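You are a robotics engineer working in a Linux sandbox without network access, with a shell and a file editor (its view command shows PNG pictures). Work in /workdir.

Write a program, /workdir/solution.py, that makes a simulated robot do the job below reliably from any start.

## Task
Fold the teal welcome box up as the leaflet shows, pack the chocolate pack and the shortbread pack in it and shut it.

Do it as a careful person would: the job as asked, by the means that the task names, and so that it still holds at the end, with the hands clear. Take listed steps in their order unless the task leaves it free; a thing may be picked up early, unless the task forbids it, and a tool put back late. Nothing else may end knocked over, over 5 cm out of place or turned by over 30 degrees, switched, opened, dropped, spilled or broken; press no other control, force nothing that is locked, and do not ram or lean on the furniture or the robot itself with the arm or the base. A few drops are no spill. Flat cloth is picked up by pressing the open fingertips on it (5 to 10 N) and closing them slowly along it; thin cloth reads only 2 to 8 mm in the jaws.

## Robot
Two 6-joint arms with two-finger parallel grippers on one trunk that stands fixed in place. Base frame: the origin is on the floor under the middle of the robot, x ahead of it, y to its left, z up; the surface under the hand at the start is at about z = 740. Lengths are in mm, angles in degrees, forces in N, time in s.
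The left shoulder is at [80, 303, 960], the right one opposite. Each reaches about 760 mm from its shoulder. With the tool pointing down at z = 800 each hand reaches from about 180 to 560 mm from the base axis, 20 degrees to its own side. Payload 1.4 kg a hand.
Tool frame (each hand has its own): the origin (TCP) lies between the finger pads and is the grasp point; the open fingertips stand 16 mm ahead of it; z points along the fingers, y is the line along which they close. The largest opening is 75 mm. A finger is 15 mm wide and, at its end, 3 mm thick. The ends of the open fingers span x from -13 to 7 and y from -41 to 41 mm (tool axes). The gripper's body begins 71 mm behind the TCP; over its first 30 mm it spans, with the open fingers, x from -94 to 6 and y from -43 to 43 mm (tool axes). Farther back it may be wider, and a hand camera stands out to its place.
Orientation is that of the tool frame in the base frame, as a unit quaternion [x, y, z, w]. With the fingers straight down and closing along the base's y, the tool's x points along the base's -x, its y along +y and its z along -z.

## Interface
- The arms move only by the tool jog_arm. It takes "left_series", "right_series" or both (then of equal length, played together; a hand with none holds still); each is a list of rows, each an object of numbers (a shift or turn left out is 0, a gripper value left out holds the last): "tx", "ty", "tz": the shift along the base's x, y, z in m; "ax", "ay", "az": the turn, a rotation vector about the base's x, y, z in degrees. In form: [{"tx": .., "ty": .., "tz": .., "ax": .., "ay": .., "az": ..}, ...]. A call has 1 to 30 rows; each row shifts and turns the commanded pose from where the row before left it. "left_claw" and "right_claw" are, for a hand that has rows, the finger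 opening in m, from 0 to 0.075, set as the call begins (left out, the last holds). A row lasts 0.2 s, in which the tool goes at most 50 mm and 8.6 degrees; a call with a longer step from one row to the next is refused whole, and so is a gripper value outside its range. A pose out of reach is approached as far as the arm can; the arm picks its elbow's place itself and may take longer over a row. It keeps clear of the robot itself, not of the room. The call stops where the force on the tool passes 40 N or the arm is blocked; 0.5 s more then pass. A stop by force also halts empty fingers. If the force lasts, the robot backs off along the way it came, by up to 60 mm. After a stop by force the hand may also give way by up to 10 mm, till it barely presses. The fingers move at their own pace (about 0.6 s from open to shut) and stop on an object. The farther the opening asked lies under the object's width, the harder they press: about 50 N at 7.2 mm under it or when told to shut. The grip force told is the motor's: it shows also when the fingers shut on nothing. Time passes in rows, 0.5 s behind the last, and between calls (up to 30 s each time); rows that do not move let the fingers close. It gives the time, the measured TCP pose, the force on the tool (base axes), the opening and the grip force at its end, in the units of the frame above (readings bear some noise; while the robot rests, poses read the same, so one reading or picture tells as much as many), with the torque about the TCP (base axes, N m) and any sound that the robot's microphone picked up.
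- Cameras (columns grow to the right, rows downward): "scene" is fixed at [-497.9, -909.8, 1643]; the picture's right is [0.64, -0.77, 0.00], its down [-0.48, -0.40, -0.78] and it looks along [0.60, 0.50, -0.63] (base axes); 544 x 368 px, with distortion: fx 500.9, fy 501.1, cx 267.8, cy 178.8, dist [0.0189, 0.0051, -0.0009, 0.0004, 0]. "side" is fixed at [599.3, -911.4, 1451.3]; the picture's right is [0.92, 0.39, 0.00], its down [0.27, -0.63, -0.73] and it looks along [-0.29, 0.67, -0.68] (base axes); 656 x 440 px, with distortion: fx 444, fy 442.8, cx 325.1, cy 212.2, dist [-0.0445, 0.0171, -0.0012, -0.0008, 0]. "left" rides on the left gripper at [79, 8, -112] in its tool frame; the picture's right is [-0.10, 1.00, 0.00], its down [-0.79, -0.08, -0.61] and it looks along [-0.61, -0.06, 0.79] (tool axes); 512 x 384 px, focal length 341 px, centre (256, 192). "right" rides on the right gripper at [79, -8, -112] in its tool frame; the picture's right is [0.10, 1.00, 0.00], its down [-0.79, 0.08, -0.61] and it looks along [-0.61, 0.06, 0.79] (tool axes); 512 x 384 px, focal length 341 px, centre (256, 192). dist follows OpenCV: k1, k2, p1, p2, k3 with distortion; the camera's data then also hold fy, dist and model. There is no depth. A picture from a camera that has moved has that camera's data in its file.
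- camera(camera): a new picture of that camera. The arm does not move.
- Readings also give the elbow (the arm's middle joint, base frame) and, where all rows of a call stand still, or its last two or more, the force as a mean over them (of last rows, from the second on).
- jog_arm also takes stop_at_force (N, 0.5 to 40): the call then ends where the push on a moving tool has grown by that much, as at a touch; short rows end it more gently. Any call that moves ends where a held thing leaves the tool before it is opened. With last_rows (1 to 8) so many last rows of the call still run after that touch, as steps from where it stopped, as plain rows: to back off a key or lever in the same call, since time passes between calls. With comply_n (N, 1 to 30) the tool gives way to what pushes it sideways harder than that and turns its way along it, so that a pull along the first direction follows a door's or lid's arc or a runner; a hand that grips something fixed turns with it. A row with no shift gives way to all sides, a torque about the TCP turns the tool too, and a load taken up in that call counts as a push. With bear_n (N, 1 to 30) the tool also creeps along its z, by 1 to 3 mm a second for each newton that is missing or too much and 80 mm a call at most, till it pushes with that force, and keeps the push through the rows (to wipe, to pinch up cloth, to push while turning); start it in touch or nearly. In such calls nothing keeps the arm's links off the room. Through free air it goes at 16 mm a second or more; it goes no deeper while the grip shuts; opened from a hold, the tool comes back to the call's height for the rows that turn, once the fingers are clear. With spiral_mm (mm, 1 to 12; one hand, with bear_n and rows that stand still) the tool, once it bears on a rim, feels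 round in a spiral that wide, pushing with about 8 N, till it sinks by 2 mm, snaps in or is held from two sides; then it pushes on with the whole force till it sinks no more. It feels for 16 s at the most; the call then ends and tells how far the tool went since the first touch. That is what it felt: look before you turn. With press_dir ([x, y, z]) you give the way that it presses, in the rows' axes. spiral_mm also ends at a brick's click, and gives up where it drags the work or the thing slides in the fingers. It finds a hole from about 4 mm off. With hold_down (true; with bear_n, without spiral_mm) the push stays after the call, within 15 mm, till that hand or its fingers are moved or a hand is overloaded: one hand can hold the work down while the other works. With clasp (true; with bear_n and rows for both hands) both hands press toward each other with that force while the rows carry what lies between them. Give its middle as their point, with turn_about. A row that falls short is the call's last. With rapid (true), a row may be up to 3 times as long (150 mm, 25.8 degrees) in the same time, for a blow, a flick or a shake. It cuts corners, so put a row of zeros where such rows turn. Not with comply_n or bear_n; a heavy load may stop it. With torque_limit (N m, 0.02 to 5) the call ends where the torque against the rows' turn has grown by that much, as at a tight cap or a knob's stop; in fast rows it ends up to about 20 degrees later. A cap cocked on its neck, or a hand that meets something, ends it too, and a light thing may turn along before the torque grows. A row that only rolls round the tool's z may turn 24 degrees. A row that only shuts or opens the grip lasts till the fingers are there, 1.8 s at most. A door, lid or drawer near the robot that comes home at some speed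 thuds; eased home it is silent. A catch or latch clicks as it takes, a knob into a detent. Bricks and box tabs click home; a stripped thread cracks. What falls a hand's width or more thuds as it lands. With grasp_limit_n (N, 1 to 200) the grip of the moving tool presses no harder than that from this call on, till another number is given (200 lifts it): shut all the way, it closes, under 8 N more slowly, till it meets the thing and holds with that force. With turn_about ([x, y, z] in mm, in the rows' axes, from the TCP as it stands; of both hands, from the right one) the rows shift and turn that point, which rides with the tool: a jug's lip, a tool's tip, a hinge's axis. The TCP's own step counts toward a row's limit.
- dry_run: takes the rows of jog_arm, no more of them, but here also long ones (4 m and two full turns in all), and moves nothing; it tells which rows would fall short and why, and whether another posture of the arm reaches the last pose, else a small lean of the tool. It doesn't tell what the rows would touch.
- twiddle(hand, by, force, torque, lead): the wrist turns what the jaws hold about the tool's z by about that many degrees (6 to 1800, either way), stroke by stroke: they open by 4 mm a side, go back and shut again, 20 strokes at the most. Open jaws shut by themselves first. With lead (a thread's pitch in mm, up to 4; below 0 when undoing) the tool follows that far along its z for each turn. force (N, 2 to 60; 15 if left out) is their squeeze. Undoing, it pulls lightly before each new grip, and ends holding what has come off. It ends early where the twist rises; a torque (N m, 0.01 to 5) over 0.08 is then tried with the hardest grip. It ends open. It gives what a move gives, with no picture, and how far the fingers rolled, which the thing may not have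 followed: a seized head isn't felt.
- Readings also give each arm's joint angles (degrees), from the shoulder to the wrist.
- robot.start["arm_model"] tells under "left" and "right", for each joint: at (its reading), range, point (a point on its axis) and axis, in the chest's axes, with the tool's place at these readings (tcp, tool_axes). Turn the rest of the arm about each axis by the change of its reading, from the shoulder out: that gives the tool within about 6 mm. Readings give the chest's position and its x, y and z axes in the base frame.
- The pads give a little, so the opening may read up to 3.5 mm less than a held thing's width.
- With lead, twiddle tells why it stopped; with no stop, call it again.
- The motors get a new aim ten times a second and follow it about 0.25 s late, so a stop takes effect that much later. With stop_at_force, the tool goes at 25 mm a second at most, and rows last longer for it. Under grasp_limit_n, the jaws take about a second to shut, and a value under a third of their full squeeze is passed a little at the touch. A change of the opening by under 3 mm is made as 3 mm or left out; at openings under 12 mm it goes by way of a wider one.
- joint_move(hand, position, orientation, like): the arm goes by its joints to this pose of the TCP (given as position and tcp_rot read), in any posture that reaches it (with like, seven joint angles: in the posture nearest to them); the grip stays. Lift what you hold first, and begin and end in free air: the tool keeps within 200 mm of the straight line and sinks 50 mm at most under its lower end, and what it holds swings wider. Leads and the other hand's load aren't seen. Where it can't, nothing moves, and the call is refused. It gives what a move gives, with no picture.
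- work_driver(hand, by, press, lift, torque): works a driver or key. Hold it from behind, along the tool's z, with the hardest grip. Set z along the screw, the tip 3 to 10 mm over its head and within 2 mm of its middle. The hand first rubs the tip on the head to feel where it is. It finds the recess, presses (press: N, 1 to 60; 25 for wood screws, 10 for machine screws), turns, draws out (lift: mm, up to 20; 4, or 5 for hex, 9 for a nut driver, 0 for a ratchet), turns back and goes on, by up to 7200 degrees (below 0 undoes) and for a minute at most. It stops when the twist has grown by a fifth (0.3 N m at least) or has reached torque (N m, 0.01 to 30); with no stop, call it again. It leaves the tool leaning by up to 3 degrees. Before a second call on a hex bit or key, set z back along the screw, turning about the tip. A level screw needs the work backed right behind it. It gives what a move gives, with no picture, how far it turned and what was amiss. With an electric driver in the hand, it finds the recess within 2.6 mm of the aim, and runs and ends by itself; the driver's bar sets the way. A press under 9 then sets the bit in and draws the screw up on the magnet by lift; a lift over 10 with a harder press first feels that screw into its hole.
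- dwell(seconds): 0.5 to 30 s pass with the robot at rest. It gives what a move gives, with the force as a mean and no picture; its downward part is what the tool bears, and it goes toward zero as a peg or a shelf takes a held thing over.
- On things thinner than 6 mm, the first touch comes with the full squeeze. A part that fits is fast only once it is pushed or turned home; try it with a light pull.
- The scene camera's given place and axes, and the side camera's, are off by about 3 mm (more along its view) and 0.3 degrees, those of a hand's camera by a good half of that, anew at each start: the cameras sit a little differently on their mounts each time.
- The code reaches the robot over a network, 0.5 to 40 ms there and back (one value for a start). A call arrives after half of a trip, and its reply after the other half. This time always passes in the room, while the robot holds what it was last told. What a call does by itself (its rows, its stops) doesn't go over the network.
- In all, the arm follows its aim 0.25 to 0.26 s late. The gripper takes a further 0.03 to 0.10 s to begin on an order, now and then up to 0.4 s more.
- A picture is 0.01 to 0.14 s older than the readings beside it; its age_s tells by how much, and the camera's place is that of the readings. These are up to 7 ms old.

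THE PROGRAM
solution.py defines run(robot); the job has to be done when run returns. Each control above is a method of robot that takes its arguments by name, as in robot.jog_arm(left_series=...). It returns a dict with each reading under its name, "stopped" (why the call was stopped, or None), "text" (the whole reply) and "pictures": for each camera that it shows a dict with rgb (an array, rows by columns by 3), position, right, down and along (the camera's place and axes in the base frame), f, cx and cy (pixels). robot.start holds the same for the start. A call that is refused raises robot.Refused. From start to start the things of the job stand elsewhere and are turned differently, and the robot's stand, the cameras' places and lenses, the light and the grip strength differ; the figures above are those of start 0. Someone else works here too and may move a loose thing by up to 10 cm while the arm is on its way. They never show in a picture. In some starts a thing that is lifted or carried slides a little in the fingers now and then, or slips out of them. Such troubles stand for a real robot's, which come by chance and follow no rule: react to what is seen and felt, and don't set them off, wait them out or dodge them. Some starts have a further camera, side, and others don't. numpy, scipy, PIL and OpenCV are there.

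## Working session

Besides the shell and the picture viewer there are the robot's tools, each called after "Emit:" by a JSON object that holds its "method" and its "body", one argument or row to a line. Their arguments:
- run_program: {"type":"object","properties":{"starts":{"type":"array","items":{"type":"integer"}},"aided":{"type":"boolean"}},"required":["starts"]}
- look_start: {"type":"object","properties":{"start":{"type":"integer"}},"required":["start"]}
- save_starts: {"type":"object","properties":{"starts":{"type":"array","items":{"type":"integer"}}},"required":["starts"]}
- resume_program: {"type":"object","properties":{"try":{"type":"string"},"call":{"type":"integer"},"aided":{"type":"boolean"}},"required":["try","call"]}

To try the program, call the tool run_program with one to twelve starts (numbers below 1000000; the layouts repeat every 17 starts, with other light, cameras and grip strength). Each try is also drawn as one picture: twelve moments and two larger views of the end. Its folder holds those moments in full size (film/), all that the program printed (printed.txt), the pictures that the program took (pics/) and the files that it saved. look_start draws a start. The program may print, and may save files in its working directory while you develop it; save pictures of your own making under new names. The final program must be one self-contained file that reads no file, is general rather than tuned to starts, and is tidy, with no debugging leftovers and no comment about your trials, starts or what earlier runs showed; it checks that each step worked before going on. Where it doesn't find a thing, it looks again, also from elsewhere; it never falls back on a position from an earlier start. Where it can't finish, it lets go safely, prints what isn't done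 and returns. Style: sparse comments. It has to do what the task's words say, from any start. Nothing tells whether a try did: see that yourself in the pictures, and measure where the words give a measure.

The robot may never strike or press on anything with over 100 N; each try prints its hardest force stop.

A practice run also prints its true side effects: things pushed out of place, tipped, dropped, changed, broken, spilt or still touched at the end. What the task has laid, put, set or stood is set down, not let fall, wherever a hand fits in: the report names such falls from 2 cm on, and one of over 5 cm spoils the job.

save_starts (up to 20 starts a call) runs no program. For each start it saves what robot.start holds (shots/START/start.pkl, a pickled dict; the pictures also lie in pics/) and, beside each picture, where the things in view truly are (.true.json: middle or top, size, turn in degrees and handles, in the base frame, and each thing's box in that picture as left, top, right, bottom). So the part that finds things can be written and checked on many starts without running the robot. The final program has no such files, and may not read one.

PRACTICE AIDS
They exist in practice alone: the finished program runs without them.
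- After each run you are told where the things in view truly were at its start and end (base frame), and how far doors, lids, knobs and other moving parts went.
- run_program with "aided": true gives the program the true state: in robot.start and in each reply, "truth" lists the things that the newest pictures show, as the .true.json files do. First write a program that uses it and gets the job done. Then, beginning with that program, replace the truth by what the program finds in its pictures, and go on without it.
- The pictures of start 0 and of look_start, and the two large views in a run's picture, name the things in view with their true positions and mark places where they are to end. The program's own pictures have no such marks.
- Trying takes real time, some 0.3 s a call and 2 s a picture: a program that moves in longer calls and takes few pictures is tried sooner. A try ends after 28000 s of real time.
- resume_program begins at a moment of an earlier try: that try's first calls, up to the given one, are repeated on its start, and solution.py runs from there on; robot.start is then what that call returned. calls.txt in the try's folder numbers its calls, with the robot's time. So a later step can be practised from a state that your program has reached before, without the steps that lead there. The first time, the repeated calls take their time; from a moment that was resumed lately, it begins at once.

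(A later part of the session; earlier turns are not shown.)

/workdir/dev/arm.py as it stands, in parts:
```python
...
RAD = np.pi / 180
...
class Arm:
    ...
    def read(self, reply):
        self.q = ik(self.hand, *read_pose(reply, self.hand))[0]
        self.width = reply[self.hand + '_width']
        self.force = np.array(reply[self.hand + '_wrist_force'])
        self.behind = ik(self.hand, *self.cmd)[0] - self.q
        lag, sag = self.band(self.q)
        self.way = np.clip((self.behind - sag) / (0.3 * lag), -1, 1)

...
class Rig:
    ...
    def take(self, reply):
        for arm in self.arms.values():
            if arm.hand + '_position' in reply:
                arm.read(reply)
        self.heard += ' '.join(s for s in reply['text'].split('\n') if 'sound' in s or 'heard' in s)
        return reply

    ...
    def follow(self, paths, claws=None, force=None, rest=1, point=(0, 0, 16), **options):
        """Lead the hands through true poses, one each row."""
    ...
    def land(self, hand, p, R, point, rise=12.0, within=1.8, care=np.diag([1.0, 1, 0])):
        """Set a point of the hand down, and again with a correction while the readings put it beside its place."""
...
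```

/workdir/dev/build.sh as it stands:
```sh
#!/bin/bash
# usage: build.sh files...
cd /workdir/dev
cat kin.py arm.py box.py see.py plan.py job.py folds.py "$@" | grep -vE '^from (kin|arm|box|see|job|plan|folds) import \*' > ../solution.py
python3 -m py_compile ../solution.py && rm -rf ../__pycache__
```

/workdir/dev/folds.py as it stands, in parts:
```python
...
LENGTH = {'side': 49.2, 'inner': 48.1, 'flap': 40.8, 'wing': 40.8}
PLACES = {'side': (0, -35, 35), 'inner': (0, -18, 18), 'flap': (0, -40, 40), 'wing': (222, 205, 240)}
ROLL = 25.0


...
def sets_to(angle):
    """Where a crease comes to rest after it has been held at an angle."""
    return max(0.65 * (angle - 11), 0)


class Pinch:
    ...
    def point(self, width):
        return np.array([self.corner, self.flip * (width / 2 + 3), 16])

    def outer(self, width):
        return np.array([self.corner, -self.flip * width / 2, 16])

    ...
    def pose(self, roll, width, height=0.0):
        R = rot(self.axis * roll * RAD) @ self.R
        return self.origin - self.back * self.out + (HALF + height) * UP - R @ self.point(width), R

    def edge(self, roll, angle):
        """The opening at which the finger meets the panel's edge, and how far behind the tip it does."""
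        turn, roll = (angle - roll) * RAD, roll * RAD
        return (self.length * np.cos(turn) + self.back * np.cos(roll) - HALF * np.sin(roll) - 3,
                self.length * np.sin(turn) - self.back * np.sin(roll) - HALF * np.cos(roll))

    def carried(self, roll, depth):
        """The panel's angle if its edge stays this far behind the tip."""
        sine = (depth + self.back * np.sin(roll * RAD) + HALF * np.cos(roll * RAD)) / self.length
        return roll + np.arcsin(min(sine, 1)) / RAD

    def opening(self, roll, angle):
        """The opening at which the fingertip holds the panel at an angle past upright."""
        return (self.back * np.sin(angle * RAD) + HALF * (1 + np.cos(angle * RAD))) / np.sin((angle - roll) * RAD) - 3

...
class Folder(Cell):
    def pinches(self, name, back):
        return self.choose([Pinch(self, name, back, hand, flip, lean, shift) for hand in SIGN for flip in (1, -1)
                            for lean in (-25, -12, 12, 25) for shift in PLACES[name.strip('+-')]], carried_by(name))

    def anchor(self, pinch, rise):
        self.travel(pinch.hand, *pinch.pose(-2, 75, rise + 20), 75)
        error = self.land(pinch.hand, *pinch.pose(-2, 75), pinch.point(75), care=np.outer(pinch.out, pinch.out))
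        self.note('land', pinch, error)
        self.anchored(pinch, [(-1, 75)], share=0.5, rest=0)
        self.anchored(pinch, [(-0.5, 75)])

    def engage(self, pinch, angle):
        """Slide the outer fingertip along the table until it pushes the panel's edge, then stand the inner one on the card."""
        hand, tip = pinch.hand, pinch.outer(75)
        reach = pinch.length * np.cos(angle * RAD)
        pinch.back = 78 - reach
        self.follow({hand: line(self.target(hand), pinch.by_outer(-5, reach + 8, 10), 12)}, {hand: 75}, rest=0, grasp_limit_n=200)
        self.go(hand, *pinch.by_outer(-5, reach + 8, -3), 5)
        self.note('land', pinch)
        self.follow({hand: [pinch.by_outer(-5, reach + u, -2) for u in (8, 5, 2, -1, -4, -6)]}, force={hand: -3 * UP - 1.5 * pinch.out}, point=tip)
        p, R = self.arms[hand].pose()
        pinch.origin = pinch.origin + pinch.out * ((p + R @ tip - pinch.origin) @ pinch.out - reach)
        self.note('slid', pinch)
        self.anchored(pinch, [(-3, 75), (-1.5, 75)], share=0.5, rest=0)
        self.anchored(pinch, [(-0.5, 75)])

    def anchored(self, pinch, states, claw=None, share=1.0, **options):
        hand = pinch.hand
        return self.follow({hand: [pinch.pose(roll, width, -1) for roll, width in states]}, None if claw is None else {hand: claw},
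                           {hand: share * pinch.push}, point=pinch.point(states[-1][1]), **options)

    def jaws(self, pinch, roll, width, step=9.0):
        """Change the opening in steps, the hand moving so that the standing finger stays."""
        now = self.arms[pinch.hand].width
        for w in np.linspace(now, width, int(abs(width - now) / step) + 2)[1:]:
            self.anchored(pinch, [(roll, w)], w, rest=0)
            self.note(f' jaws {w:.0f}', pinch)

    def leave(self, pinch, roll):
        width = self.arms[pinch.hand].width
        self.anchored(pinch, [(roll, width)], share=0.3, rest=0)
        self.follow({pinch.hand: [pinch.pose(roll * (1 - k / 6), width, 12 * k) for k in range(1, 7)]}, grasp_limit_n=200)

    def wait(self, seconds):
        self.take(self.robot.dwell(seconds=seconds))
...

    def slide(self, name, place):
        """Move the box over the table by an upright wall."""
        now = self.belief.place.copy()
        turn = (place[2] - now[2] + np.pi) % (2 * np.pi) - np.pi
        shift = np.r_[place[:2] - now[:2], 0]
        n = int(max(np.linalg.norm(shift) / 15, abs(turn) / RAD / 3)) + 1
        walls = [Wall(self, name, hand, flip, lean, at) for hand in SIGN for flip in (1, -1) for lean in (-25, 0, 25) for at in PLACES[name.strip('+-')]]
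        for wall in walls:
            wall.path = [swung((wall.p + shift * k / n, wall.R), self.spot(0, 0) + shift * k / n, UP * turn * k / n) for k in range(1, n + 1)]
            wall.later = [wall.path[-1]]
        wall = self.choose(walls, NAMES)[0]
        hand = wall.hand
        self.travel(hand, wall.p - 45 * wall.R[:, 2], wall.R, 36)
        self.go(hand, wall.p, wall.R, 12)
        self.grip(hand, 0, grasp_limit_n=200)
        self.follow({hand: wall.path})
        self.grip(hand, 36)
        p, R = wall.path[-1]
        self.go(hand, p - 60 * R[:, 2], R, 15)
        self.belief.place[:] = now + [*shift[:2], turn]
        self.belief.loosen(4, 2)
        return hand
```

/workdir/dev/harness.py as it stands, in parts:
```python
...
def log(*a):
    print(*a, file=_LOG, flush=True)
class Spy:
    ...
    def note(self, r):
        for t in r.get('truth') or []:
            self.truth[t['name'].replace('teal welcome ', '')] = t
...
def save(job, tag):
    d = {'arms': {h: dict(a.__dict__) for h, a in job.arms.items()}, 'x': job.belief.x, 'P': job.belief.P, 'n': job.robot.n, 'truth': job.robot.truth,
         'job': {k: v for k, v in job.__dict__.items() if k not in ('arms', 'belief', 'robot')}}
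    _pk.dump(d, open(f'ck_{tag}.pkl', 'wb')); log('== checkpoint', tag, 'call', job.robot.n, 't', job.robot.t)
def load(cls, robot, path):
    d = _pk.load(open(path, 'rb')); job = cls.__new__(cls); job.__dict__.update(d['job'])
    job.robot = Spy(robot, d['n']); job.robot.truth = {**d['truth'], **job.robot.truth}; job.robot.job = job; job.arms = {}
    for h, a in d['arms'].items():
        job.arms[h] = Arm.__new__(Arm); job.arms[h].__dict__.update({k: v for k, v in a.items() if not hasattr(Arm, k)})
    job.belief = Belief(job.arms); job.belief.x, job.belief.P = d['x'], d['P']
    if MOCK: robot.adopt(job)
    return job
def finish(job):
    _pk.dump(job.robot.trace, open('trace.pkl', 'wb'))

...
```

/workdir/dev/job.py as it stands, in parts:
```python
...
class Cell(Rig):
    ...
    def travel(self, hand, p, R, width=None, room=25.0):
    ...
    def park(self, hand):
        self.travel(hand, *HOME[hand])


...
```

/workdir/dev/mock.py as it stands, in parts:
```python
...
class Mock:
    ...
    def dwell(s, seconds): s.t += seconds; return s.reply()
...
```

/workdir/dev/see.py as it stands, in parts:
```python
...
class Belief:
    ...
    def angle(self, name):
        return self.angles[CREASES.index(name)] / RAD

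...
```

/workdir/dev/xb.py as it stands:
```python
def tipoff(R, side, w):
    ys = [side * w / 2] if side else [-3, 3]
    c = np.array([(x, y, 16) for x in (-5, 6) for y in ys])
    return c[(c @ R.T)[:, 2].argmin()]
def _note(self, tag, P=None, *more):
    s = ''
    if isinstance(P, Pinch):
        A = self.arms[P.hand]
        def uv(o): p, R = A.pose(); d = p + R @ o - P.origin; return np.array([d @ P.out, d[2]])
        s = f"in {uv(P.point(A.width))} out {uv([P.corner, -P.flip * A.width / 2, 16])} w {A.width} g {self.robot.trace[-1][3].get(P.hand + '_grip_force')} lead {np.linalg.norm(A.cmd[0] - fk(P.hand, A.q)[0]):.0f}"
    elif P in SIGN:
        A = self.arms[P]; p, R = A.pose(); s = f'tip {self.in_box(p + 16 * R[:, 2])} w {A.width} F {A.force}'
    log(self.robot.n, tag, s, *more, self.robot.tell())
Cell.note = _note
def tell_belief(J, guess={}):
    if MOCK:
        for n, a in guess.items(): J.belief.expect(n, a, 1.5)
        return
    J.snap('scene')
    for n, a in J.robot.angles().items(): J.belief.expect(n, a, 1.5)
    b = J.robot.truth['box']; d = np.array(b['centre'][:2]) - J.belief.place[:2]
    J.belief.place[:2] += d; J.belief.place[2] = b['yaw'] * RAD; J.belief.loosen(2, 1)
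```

```bash
cd /workdir/dev; python3 - <<'E'
import re
s=open('folds.py').read()
a=s.index("    def anchor(self, pinch, rise):"); b=s.index("    def slide(self")
new='''    def anchor(self, pinch, rise):
        self.travel(pinch.hand, *pinch.pose(DIP, 75, rise + 20), 75)
        error = self.land(pinch.hand, *pinch.pose(DIP, 75), pinch.point(75), care=np.outer(pinch.out, pinch.out))
        self.anchored(pinch, [(DIP, 75)], share=0.5, rest=0)
        self.anchored(pinch, [(DIP, 75)])
        self.note('stand', pinch)

    def anchored(self, pinch, states, claw=None, share=1.0, **options):
        hand = pinch.hand
        return self.follow({hand: [pinch.pose(roll, width, -1) for roll, width in states]}, None if claw is None else {hand: claw},
                           {hand: share * pinch.push}, point=pinch.point(states[-1][1]), **options)

    def jaws(self, pinch, roll, width, step=9.0):
        """Change the opening in steps, the hand moving so that the standing finger stays."""
        now = self.arms[pinch.hand].width
        for w in np.linspace(now, width, int(abs(width - now) / step) + 2)[1:]:
            self.anchored(pinch, [(roll, w)], w, rest=0)

    def leave(self, pinch, roll):
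        width = self.arms[pinch.hand].width
        self.anchored(pinch, [(roll, width)], share=0.3, rest=0)
        self.follow({pinch.hand: [pinch.pose(roll * (1 - k / 6), width, 12 * k) for k in range(1, 7)]}, grasp_limit_n=200)

    def wait(self, seconds):
        self.take(self.robot.dwell(seconds=seconds))

    def carry(self, pinch, angle, squeeze=11):
        """Pinch a panel's edge and roll it up. Returns the angle reached, or None if the edge was not held."""
        arm = self.arms[pinch.hand]
        first, depth = pinch.edge(-2, angle)
        self.anchored(pinch, [(DIP, first)], 20, rest=4, grasp_limit_n=squeeze)
        self.note(f'pinch {first:.0f}', pinch)
        off = arm.width - first
        if off < -22:
            return None
        states = [(r, pinch.edge(r, pinch.carried(r, depth))[0] + off) for r in np.linspace(DIP, ROLL, 20)[1:]]
        self.anchored(pinch, states, rest=2)
        self.note(f'roll {pinch.carried(ROLL, depth):.0f} {states[-1][1]:.0f}', pinch)
        return pinch.carried(ROLL, depth) if arm.width > states[-1][1] - 12 else None

    def overfold(self, pinch, angle):
        self.anchor(pinch, pinch.length)
        self.anchored(pinch, [(roll, 75) for roll in np.linspace(0, ROLL, 6)], grasp_limit_n=20)
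        self.jaws(pinch, ROLL, pinch.opening(ROLL, angle))
        self.wait(9)
        self.note('held', pinch)
        self.jaws(pinch, ROLL, 70, 14)
        self.leave(pinch, ROLL)

'''
s=s[:a]+new+s[b:]
s=s.replace("ROLL = 25.0\n","ROLL, DIP = 25.0, -4.0\n")
open('folds.py','w').write(s)
E
cat > x7.py <<'E'
def panel(J, name, n):
    L = LENGTH[name.strip('+-')]; a = 0
    for k in range(n):
        P = J.pinches(name, 78 - 6 - L * np.cos(a * RAD))[0]; log(name, P.options, round(P.back)); h = P.hand
        J.anchor(P, L * np.sin(a * RAD))
        r = J.carry(P, a)
        if r: J.wait(6)
        J.jaws(P, ROLL, 75, 20); J.leave(P, ROLL)
        tell_belief(J, {name: sets_to(r or 0)}); a = J.belief.angle(name)
def run(robot):
    J = load(Folder, robot, '/workdir/runs/008_start10/ck_cal.pkl'); robot = J.robot
    try:
        panel(J, 'side-', 4); J.park('right'); save(J, 'side')
        for name in ('flap', 'wing-', 'inner'):
            panel(J, name, 1); J.park('right')
    finally: finish(J)
E
./build.sh harness.py xb.py x7.py && python3 mock.py
```

```text
mock calls 81 sim 65 real 2
```

Emit:
{"method": "resume_program", "body": {
  "try": "008_start10",
  "call": 28,
  "aided": true
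}}

```text
start 10: the program ran to its end; ended at 238 s after 101 calls; force stops 1, the hardest at 40 N; side effects: none; picture: runs/023_start10/film.png
truly, at the start (base frame, mm): teal welcome box middle [354.0, -43.0, 741.0], turned 177.0 degrees; chocolate pack middle [479.0, 314.0, 749.0], turned 81.0 degrees; teal welcome box inside top [354.0, -45.0, 743.0], turned 177.0 degrees; shortbread pack middle [265.0, 203.0, 750.0], turned 0.0 degrees; teal welcome box right side middle [238.0, -37.0, 741.0], turned to 0.0 degrees (shut 90.0, open 0.0); teal welcome box inner wall middle [363.0, 118.0, 741.0], turned to 0.0 degrees (shut 90.0, open 0.0); teal welcome box right front ear middle [244.0, 70.0, 741.0], turned to -0.0 degrees (shut 90.0, open 0.0); teal welcome box wall top middle [362.0, 91.0, 741.0], turned to -0.0 degrees (shut 90.0, open 0.0); teal welcome box right back ear middle [232.0, -142.0, 741.0], turned to 0.0 degrees (shut 90.0, open 0.0); teal welcome box front wall middle [360.0, 63.0, 741.0], turned to -0.0 degrees (shut 90.0, open 0.0); teal welcome box back wall middle [348.0, -150.0, 741.0], turned to -0.0 degrees (shut 90.0, open 0.0); teal welcome box left side middle [470.0, -50.0, 741.0], turned to 0.0 degrees (shut 90.0, open 0.0); teal welcome box right lid wing middle [237.0, -248.0, 741.0], turned to 0.0 degrees (shut 90.0, open 0.0); teal welcome box left front ear middle [476.0, 57.0, 741.0], turned to -0.0 degrees (shut 90.0, open 0.0); teal welcome box left back ear middle [464.0, -155.0, 741.0], turned to 0.0 degrees (shut 90.0, open 0.0); teal welcome box lid middle [342.0, -250.0, 741.0], turned to 0.0 degrees (shut 90.0, open 0.0)
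truly, at the end (base frame, mm): teal welcome box middle [298.0, -35.0, 742.0], turned 180.0 degrees; chocolate pack middle [479.0, 314.0, 749.0], turned 81.0 degrees; teal welcome box inside top [298.0, -37.0, 743.0], turned 180.0 degrees; shortbread pack middle [297.0, 290.0, 750.0], turned -4.0 degrees; teal welcome box wall top middle [298.0, 99.0, 742.0], turned to 0.8 degrees (shut 90.0, open 0.0); teal welcome box inner wall middle [299.0, 127.0, 742.0], turned to -0.1 degrees (shut 90.0, open 0.0); teal welcome box front wall middle [298.0, 71.0, 742.0], turned to -0.0 degrees (shut 90.0, open 0.0); teal welcome box left front ear middle [412.0, 72.0, 751.0], turned to -0.0 degrees (shut 90.0, open 0.0); teal welcome box right front ear middle [182.0, 73.0, 742.0], turned to 0.3 degrees (shut 90.0, open 0.0); teal welcome box left side middle [412.0, -35.0, 751.0], turned to 22.9 degrees (shut 90.0, open 0.0); teal welcome box right side middle [182.0, -34.0, 742.0], turned to 0.2 degrees (shut 90.0, open 0.0); teal welcome box lid flap middle [296.0, -339.0, 742.0], turned to 0.3 degrees (shut 90.0, open 0.0); teal welcome box back wall middle [297.0, -141.0, 741.0], turned to 0.0 degrees (shut 90.0, open 0.0); teal welcome box left back ear middle [411.0, -141.0, 751.0], turned to 0.1 degrees (shut 90.0, open 0.0); teal welcome box lid middle [297.0, -242.0, 741.0], turned to 0.0 degrees (shut 90.0, open 0.0); teal welcome box right back ear middle [181.0, -140.0, 742.0], turned to 0.2 degrees (shut 90.0, open 0.0)
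truly, parts that move: teal welcome box right side turns from 90 (shut) to 0 (open) degrees: 0 at the start, 0 to 0.2 on the way, 0.2 at the end; teal welcome box inner wall turns from 90 (shut) to 0 (open) degrees: 0 at the start, -0.1 to 0.3 on the way, -0.1 at the end; teal welcome box right front ear turns from 90 (shut) to 0 (open) degrees: -0 at the start, -0 to 0.4 on the way, 0.3 at the end; teal welcome box wall top turns from 90 (shut) to 0 (open) degrees: -0 at the start, -0.1 to 0.8 on the way, 0.8 at the end; teal welcome box right back ear turns from 90 (shut) to 0 (open) degrees: 0 at the start, 0 to 0.2 on the way, 0.2 at the end; teal welcome box front wall turns from 90 (shut) to 0 (open) degrees: -0 at the start, -0.1 to 0.8 on the way, -0 at the end; teal welcome box back wall turns from 90 (shut) to 0 (open) degrees: -0 at the start, -0.1 to 0.2 on the way, 0 at the end; teal welcome box left side turns from 90 (shut) to 0 (open) degrees: 0 at the start, 0 to 48.1 on the way, 22.9 at the end
```

```bash
cd /workdir/runs; cat $(ls -d * | tail -1)/log.txt | cut -c1-170
```

```text
side- ('right', 1, -12, 0) 23
35 stand in [-24.3   0.2] out [53.3 -4.9] w 74.8 g 0.0 lead 70 T 354,-43,741 y177 t0 
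36 pinch 69 in [-15.6  -3.4] out [49.9 -6.1] w 62.5 g 9.9 lead 77 T 356,-43,741 y177 t0 
37 roll 39 58 in [-12.1  -2.2] out [19.3 12.6] w 31.7 g 0.0 lead 89 T 355,-44,741 y177 t0 side-=9
side- ('right', 1, -12, 0) 23
48 stand in [-23.7   0.3] out [53.5 -5.2] w 74.4 g 0.0 lead 75 T 346,-45,741 y177 t0 side-=9
49 pinch 69 in [-13.4  -3.2] out [48. -6.] w 58.5 g 13.9 lead 78 T 350,-44,741 y177 t0 side-=9
50 roll 49 52 in [-11.7  -3.1] out [30.4 18.1] w 44.2 g 11.7 lead 96 T 342,-45,741 y178 t0 side-=36
side- ('right', 1, -12, 0) 24
61 stand in [-25.6   0.4] out [52. -5.] w 74.8 g 0.0 lead 73 T 333,-46,741 y178 t0 side-=15
62 pinch 69 in [-15.4  -2.6] out [46.5 -5.4] w 59.0 g 13.3 lead 75 T 337,-46,741 y178 t0 side-=15
   ! 63 jog_arm stopped in row 20 (right hand): the force on the tool passed its limit at 40 N (the readings are from after the stop); the commanded pose is now the measu
63 roll 56 51 in [-7.8  1.5] out [36.4 22.2] w 45.8 g 1.7 lead 103 T 328,-46,741 y179 t0 side-=39
side- ('right', 1, 12, 35) 25
77 stand in [-25.8  -0.1] out [51.6 -4.6] w 74.6 g 0.1 lead 55 T 321,-46,742 y179 t0 side-=18
78 pinch 68 in [-17.5  -2.1] out [46.9 -4.7] w 61.4 g 12.6 lead 62 T 324,-46,741 y179 t0 side-=18
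79 roll 60 52 in [-12.4  -2.3] out [29.3 18.9] w 43.8 g 7.2 lead 80 T 316,-46,741 y180 t0 side-=48
== checkpoint side call 86 t 167.2
flap ('right', 1, -12, 0) 31
91 stand in [-31.1  -0. ] out [46.6 -3.4] w 74.8 g 0.0 lead 38 T 308,-46,742 y-180 t0 side-=23
   ! 92 jog_arm right hand out of reach, approached as far as the arm can: row 1 (row 1: the arm would meet the robot's body; short by 3.0 mm and 2.0 degrees)
92 pinch 69 in [-21.6  -0.7] out [42.  -3.4] w 60.7 g 10.6 lead 41 T 307,-50,742 y-180 t0 side-=23
   ! 94 jog_arm right hand out of reach, approached as far as the arm can: row 8 (row 8: the arm would meet the robot's body; short by 3.0 mm and 1.0 degrees)
94 roll 47 54 in [-21.6  -2.4] out [39.3  3.9] w 58.3 g 8.7 lead 45 T 307,-49,741 y-180 t0 side-=23 flap=12
wing- ('right', 1, 12, 222) 31
106 stand in [-32.7   0.8] out [44.9 -4.7] w 74.8 g 0.1 lead 49 T 307,-39,742 y-180 t0 side-=23
107 pinch 69 in [-21.   -1.7] out [42.5 -4.5] w 60.5 g 11.6 lead 53 T 309,-40,742 y-179 t0 side-=23
108 roll 47 54 in [-24.8  -2.6] out [ 8.  12.4] w 33.0 g 0.1 lead 76 T 302,-39,742 y-180 t0 side-=23 wing-=14
inner ('left', -1, 12, -18) 24
120 stand in [-23.6  -1.1] out [54.  -5.8] w 74.8 g 0.0 lead 46 T 298,-38,742 y180 t0 side-=23 wing-=14
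121 pinch 69 in [-18.9  -2.5] out [51.5 -5.7] w 67.5 g 8.8 lead 37 T 298,-36,742 y180 t0 side-=23 wing-=14
122 roll 40 63 in [-11.7  -2.1] out [8.3 6.4] w 18.7 g 0.0 lead 25 T 299,-32,742 y180 t0 side-=23 wing-=14
```

```bash
cd /workdir/runs; for r in 009 010 011 012; do echo == $r; cat ${r}_start10/log.txt | cut -c1-130 | head -22; done; cat ../dev/x2.py | cut -c1-170
```

```text
== 009
over in [-70.3   0.2   8.4] out [-145.3    0.9    6.7] w 75.0 0.0 [ 0.9 -0.5  3.1] [-0.   1.9  0.3 -0.8 -1.1  0.6] T 354,-43,741 y
down in [-64.9   5.5   1.7] out [-139.7    6.5   -1.5] w 74.8 0.0 [-6.1 -2.6  7.9] [-0.5  3.3 -0.6 -1.   1.6 -1.5] T 353,-44,742 y
down in [-66.    6.3   0.7] out [-140.7    6.8   -2.1] w 74.8 0.0 [ 2.5  1.9 14.3] [-0.4  5.   1.6  2.3 -1.8 -1.1] T 353,-44,742 y
== checkpoint down call 33 t 73.8
pinch in [-69.8   6.6  -0.1] out [-138.8    7.    -2.5] w 69.1 3.8 [-1.  -0.4 14.5] [-0.3  5.   1.5  2.6 -1.9 -0.9] T 352,-44,741 
3 in [-76.8   6.1   2. ] out [-129.4    7.     2.7] w 52.6 0.1 [ 4.4 -0.4  6.8] [ 0.5  1.6  1.7  0.9 -2.2  0.3] T 351,-44,741 y177
6 in [-80.6   6.4   2.4] out [-108.4    6.8    4.2] w 27.9 0.0 [7.1 2.1 6.3] [ 0.5  1.5  1.9  1.3 -1.9  0.4] T 355,-44,741 y177 t0
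9 in [-84.3   6.7   2.6] out [-84.3   6.7   2.6] w 0.0 44.2 [6.  1.7 4.1] [ 0.5  1.2  2.3  1.9 -1.3  0.9] T 359,-44,741 y176 t0 
12 in [-83.3   6.5   2.8] out [-83.3   6.5   2.8] w 0.0 44.5 [9.2 3.6 2.9] [0.9 0.9 2.4 4.8 0.1 1.9] T 359,-44,741 y176 t0 
16 in [-80.    6.9   2.7] out [-80.    6.9   2.7] w 0.0 44.5 [8.6 1.4 3.7] [0.8 0.9 2.6 4.7 0.2 1.9] T 356,-44,741 y176 t0 
20 in [-78.2   6.7   2.4] out [-78.2   6.7   2.4] w 0.0 44.3 [7.2 2.5 2.9] [0.9 0.9 2.9 4.7 0.1 2. ] T 354,-45,741 y176 t0 
25 in [-75.3   7.4   2.5] out [-75.3   7.4   2.5] w 0.0 44.5 [6.5 2.3 2.8] [0.9 1.2 2.3 5.6 0.2 0.4] T 352,-45,741 y177 t0 
30 in [-73.7   8.1   2.4] out [-73.7   8.1   2.4] w 0.0 44.7 [6.6 2.3 2.5] [0.9 1.3 2.2 6.  0.4 0.6] T 350,-45,741 y177 t0 
open in [-71.9   7.6   2.8] out [-81.9   7.7   8.4] w 11.4 0.0 [6.8 2.3 3.5] [0.9 1.5 2.2 6.7 1.1 0.8] T 348,-45,741 y177 t0 
wait in [-71.9   7.6   2.8] out [-81.9   7.7   8.4] w 11.4 0.1 [6.8 2.3 3.5] [0.9 1.5 2.2 6.7 1.1 0.8] T 347,-45,741 y177 t0 
up in [-73.3  -1.5  62.1] out [-85.2  -1.6  64. ] w 12.1 0.0 [-8.8 -3.5  0.2] [-0.1  1.6 -1.2  1.8  1.  -0.3] T 347,-45,742 y177 t
== checkpoint end call 47 t 104.4
== 010
2.0853351931121153
over in [-70.2   0.8   6.8] out [-145.2    1.3    4.5] w 75.0 0.0 [-2.6  0.9  4.2] [-0.4  1.9 -0.1 -0.2  1.6 -1.2] T 354,-43,741 y
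touch in [-68.7  -0.2   2.4] out [-143.7    0.1   -0.1] w 75.0 0.0 [-0.6  0.8  5. ] [-0.3  2.   0.4 -1.3  1.  -0.9] T 354,-43,741 
press in [-68.8  -0.2   1.4] out [-143.8   -0.    -1.1] w 75.0 0.1 [-9.1 -3.   8.5] [-0.3  3.4  0.4  1.4 -1.  -1.6] T 354,-43,741 
press in [-68.8   0.6  -0.3] out [-143.5    0.6   -2.7] w 74.8 0.1 [-8.  -2.8 15.1] [-0.4  5.3  1.6  1.5 -3.1 -2.2] T 354,-44,741 
== checkpoint down call 38 t 78.5
pinch in [-73.1   0.8  -0.1] out [-141.     0.6   -2.2] w 68.0 6.6 [-5.7 -2.1 14.6] [-0.3  5.2  1.9  1.2 -3.2 -1.9] T 354,-44,741 
3 in [-72.2   0.8  -0.3] out [-140.2    0.7   -0.4] w 68.0 6.3 [ 7.1  0.9 17.1] [ 0.7  4.3  3.8 -0.9 -6.2  0. ] T 354,-44,741 y177
6 in [-72.8   0.6  -0.2] out [-140.4    0.4    3.8] w 67.8 5.2 [ 6.4  0.8 18.2] [ 0.6  4.4  3.8  0.1 -5.5  0.3] T 354,-44,741 y177
9 in [-72.8   0.5  -0.1] out [-139.9    0.4    7.4] w 67.5 4.5 [ 6.7  0.9 16.4] [ 0.6  4.6  3.6  1.2 -5.1  0.3] T 354,-44,741 y177
12 in [-74.8   0.9   0. ] out [-137.4    0.9   10.5] w 63.4 0.0 [ 4.3  1.  17.2] [ 0.6  4.6  3.6  2.1 -4.4  0.3] T 353,-44,741 y17
16 in [-74.5   0.9   0.2] out [-136.2    1.1   14.8] w 63.4 0.1 [ 3.3  1.  19.1] [ 0.6  4.7  3.6  3.3 -3.8  0.5] T 353,-44,741 y17
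20 in [-74.9   1.1   0.2] out [-131.2    1.4   17.6] w 59.0 0.1 [ 2.3  0.6 19.5] [ 0.4  4.6  3.8  4.  -2.8 -0.4] T 354,-44,741 y17
25 in [-75.    1.2   0.3] out [-125.4    1.4   21.2] w 54.6 0.1 [ 2.2  0.1 19.3] [ 0.2  4.8  3.6  5.7 -1.5 -0.7] T 354,-44,741 y17
30 in [-74.9   1.6   0.2] out [-119.2    1.6   23.3] w 49.9 0.0 [ 1.4  0.9 18.3] [ 0.2  4.8  3.6  7.  -0.8 -0.2] T 355,-44,741 y17
open in [-74.5   2.1  -0.1] out [-130.5    2.2   31.3] w 64.2 0.1 [ 1.2  1.5 16.9] [0.1 4.9 3.4 8.1 0.3 0.2] T 355,-44,741 y177 t0
wait in [-74.5   2.1  -0.1] out [-130.5    2.2   31.3] w 64.2 0.0 [ 1.2  1.5 16.9] [0.1 4.9 3.4 8.1 0.3 0.2] T 355,-44,741 y177 t0
up in [-71.7  -2.2  60.4] out [-135.8   -2.    70.6] w 64.9 0.1 [-7.6 -2.5  1. ] [-0.4  1.7 -1.6  2.2  1.3 -0.3] T 352,-45,742 y17
== checkpoint end call 52 t 101.7
== 011
pinch in [-72.5   1.1  -0.2] out [-141.4    0.9   -2.4] w 68.9 6.1 [-5.9 -2.1 14.8] T 354,-44,741 y177 t0 
2 in [-71.9   0.8  -0.6] out [-140.8    0.7   -1.9] w 68.9 6.1 [ 6.7  0.6 17.9] T 354,-44,741 y177 t0 
 close in [-74.4   0.9  -0.5] out [-140.4    1.1   -1.2] w 66.0 5.9 [ 5.6 -0.4 17. ] T 354,-44,741 y177 t0 side-=2
6 in [-74.7   0.7  -0.2] out [-140.4    0.8    3.6] w 65.8 4.9 [ 6.6  0.6 16.8] T 354,-44,741 y177 t0 side-=7
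 close in [-77.5   1.1  -0.1] out [-139.9    1.2    4. ] w 62.5 4.6 [ 4.5 -0.1 16.9] T 353,-44,741 y177 t0 side-=8
10 in [-76.9   0.9  -0.2] out [-138.9    1.3    7.7] w 62.5 3.9 [ 4.2  0.  17.8] T 353,-44,741 y177 t0 side-=12
 close in [-79.8   1.    0.1] out [-137.6    1.7    7.7] w 58.3 0.1 [ 4.5  0.2 18.9] T 353,-44,741 y177 t0 
14 in [-79.7   1.2  -0.2] out [-136.6    1.6   11.4] w 58.1 0.1 [ 2.9  0.5 18.8] T 353,-44,741 y177 t0 
 close in [-80.    1.4  -0. ] out [-133.9    1.8   10.9] w 55.0 0.0 [ 3.2  0.2 17.2] T 353,-44,741 y177 t0 
18 in [-79.4   1.3   0.1] out [-132.2    1.8   14.8] w 54.8 0.0 [ 3.2  0.1 18. ] T 353,-44,741 y177 t0 
 close in [-80.5   1.7   0.1] out [-130.1    2.3   13.9] w 51.5 0.0 [ 2.6  0.  17.8] T 353,-44,741 y177 t0 
22 in [-79.6   1.5  -0.1] out [-128.2    2.2   16.8] w 51.5 0.0 [ 1.6  0.4 18.3] T 353,-44,741 y177 t0 
 close in [-80.5   1.4   0.2] out [-125.8    1.9   16.1] w 48.0 0.0 [ 2.1  0.8 19. ] T 354,-44,741 y177 t0 
26 in [-79.8   1.6  -0.2] out [-123.7    1.9   19. ] w 48.0 0.0 [ 0.6  0.4 18.7] T 354,-44,741 y177 t0 
 close in [-79.9   1.6  -0.2] out [-123.8    1.9   19.1] w 48.0 0.0 [ 1.1  0.2 18.9] T 354,-44,741 y177 t0 
30 in [-79.1   1.8  -0.2] out [-121.2    2.2   22.2] w 47.7 0.1 [ 0.4 -0.4 18.5] T 354,-44,741 y177 t0 
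 close in [-80.1   2.    0.1] out [-117.3    2.1   19.9] w 42.2 0.1 [ 0.8  0.7 15.1] T 355,-44,741 y176 t0 
35 in [-79.6   3.1  -0.7] out [-114.7    3.1   22.4] w 42.0 0.1 [ 0.9  0.4 17.4] T 355,-44,741 y176 t0 
 close in [-80.4   3.4  -0.3] out [-112.5    3.3   20.9] w 38.5 0.3 [ 1.4  0.3 14.5] T 356,-44,741 y176 t0 
40 in [-79.2   3.3  -1.3] out [-109.5    3.3   22.4] w 38.5 0.0 [ 2.9 -0.2 15. ] T 356,-44,741 y176 t0 
 close in [-79.3   3.2  -1.3] out [-109.6    3.3   22.5] w 38.5 0.1 [ 1.3  1.1 14.4] T 356,-44,741 y176 t0 
== checkpoint held call 61 t 99.4
== 012
pinch in [-72.5   1.1  -0.2] out [-141.4    0.9   -2.4] w 68.9 6.2 [-5.9 -2.1 14.8] [-0.4  5.1  2.   1.1 -3.  -2. ] T 354,-44,741 
0 in [-69.    2.4  -3.1] out [-137.4    2.1   -6.2] w 68.4 3.8 [-3.1 -2.6 24.9] [ 0.9  7.8  4.4  6.1 -4.7 -0.3] T 354,-44,741 y177
2 in [-67.3   2.7  -4.1] out [-135.7    2.2   -5.2] w 68.4 3.2 [10.3 -0.2 25.8] [ 1.4  7.4  6.7  4.9 -5.2  0.7] T 354,-44,741 y177
 close in [-67.2   2.6  -4.1] out [-135.4    2.2   -4.9] w 68.2 17.7 [ 9.8  0.6 26.3] [ 1.4  7.7  6.2  5.4 -5.1  0.6] T 354,-44,74
6 in [-66.5   3.1  -3.8] out [-134.2    2.7    0.5] w 67.8 16.1 [10.8  0.  26.3] [ 1.4  7.8  6.1  7.8 -4.   1.1] T 354,-44,741 y17
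10 in [-65.9   2.9  -4.1] out [-132.7    2.4    4.6] w 67.3 13.0 [ 9.7  0.7 25.9] [ 1.5  7.7  6.3  9.7 -3.1  1.7] T 354,-44,741 y1
14 in [-65.2   3.1  -4.2] out [-130.8    2.5    8.8] w 66.9 10.6 [ 9.4  1.4 25.4] [ 1.4  7.4  7.  10.7 -1.8  2.1] T 354,-44,741 y1
 close in [-67.7   3.4  -4.3] out [-127.6    3.2    7.9] w 61.2 0.1 [10.   1.2 24.9] [ 1.4  7.6  6.4 11.5 -1.5  1.8] T 352,-44,741
== checkpoint held call 48 t 87.6
   ! 49 jog_arm stops so far: 1 | stopped in row 3 (right hand): the arm was blocked (hand on something outside); the commanded po
open in [-74.5  -0.1   3.1] out [-147.     0.6   21.5] w 74.8 0.0 [-0.6 -1.8  4.3] [ 1.6  8.4  6.8 13.1 -0.5  1.8] T 352,-44,741 y
   ! 50 dwell stops so far: 1
wait in [-74.5  -0.1   3.1] out [-147.     0.6   21.5] w 74.8 0.0 [-0.6 -1.8  4.3] [ 1.6  8.4  6.8 13.1 -0.5  1.8] T 352,-44,741 y
   ! 51 joint_move stops so far: 1
   ! 52 jog_arm stops so far: 1
up in [-72.5   0.4  60.8] out [-138.7    0.9   96. ] w 75.0 0.0 [ 7.3  4.2 -1.4] [ 0.6 -1.7  1.3 -1.8 -1.4 -0.9] T 351,-44,741 y17
== checkpoint end call 52 t 102.1
def run(robot):
    J = load(Cell, robot, '/workdir/runs/006_start10/ck_cal.pkl'); robot = J.robot
    h = 'left'; A = J.arms[h]
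    R = leaning(-30, 20, 150)
    p = J.spot(0, 0, 60)
    J.travel(h, p, R, 0)
    q0 = A.aim.copy()
    rec = []
    def put(q, tag, rest=0):
        J.play({h: [q]}, rest=rest)
        r = robot.trace[-1][3]
        rec.append((tag, q.copy(), A.q.copy(), A.force.copy(), np.array(r[h + '_torque']), robot.t))
    for grp in ([0, 2, 4], [1, 3, 5]):
        m = np.zeros(6); m[grp] = 1
        a = 0
        for d, n in ((.3, 12), (-.3, 24), (.3, 16), (0, 3), (.1, 8), (0, 2), (-1.5, 4), (0, 2), (1.5, 4), (0, 2)):
            for _ in range(n):
                a += d
                put(q0 + m * a * RAD, 'free')
    J.sync(A)
    for R in (leaning(-30, 0, 150), leaning(-30, 35, 150), leaning(-30, 35, 90)):
        p = J.spot(0, 0, 18)
        J.travel(h, p + [0, 0, 15], R, 0)
        for z in list(range(12, -40, -4)) + list(range(-40, 13, 8)):
            put(A.solve(p + [0, 0, z], R)[0], 'press')
            if np.linalg.norm(A.force) > 30: break
        J.sync(A); J.go(h, p + [0, 0, 25], R)
    _pk.dump(rec, open('rec.pkl', 'wb')); finish(J)
```

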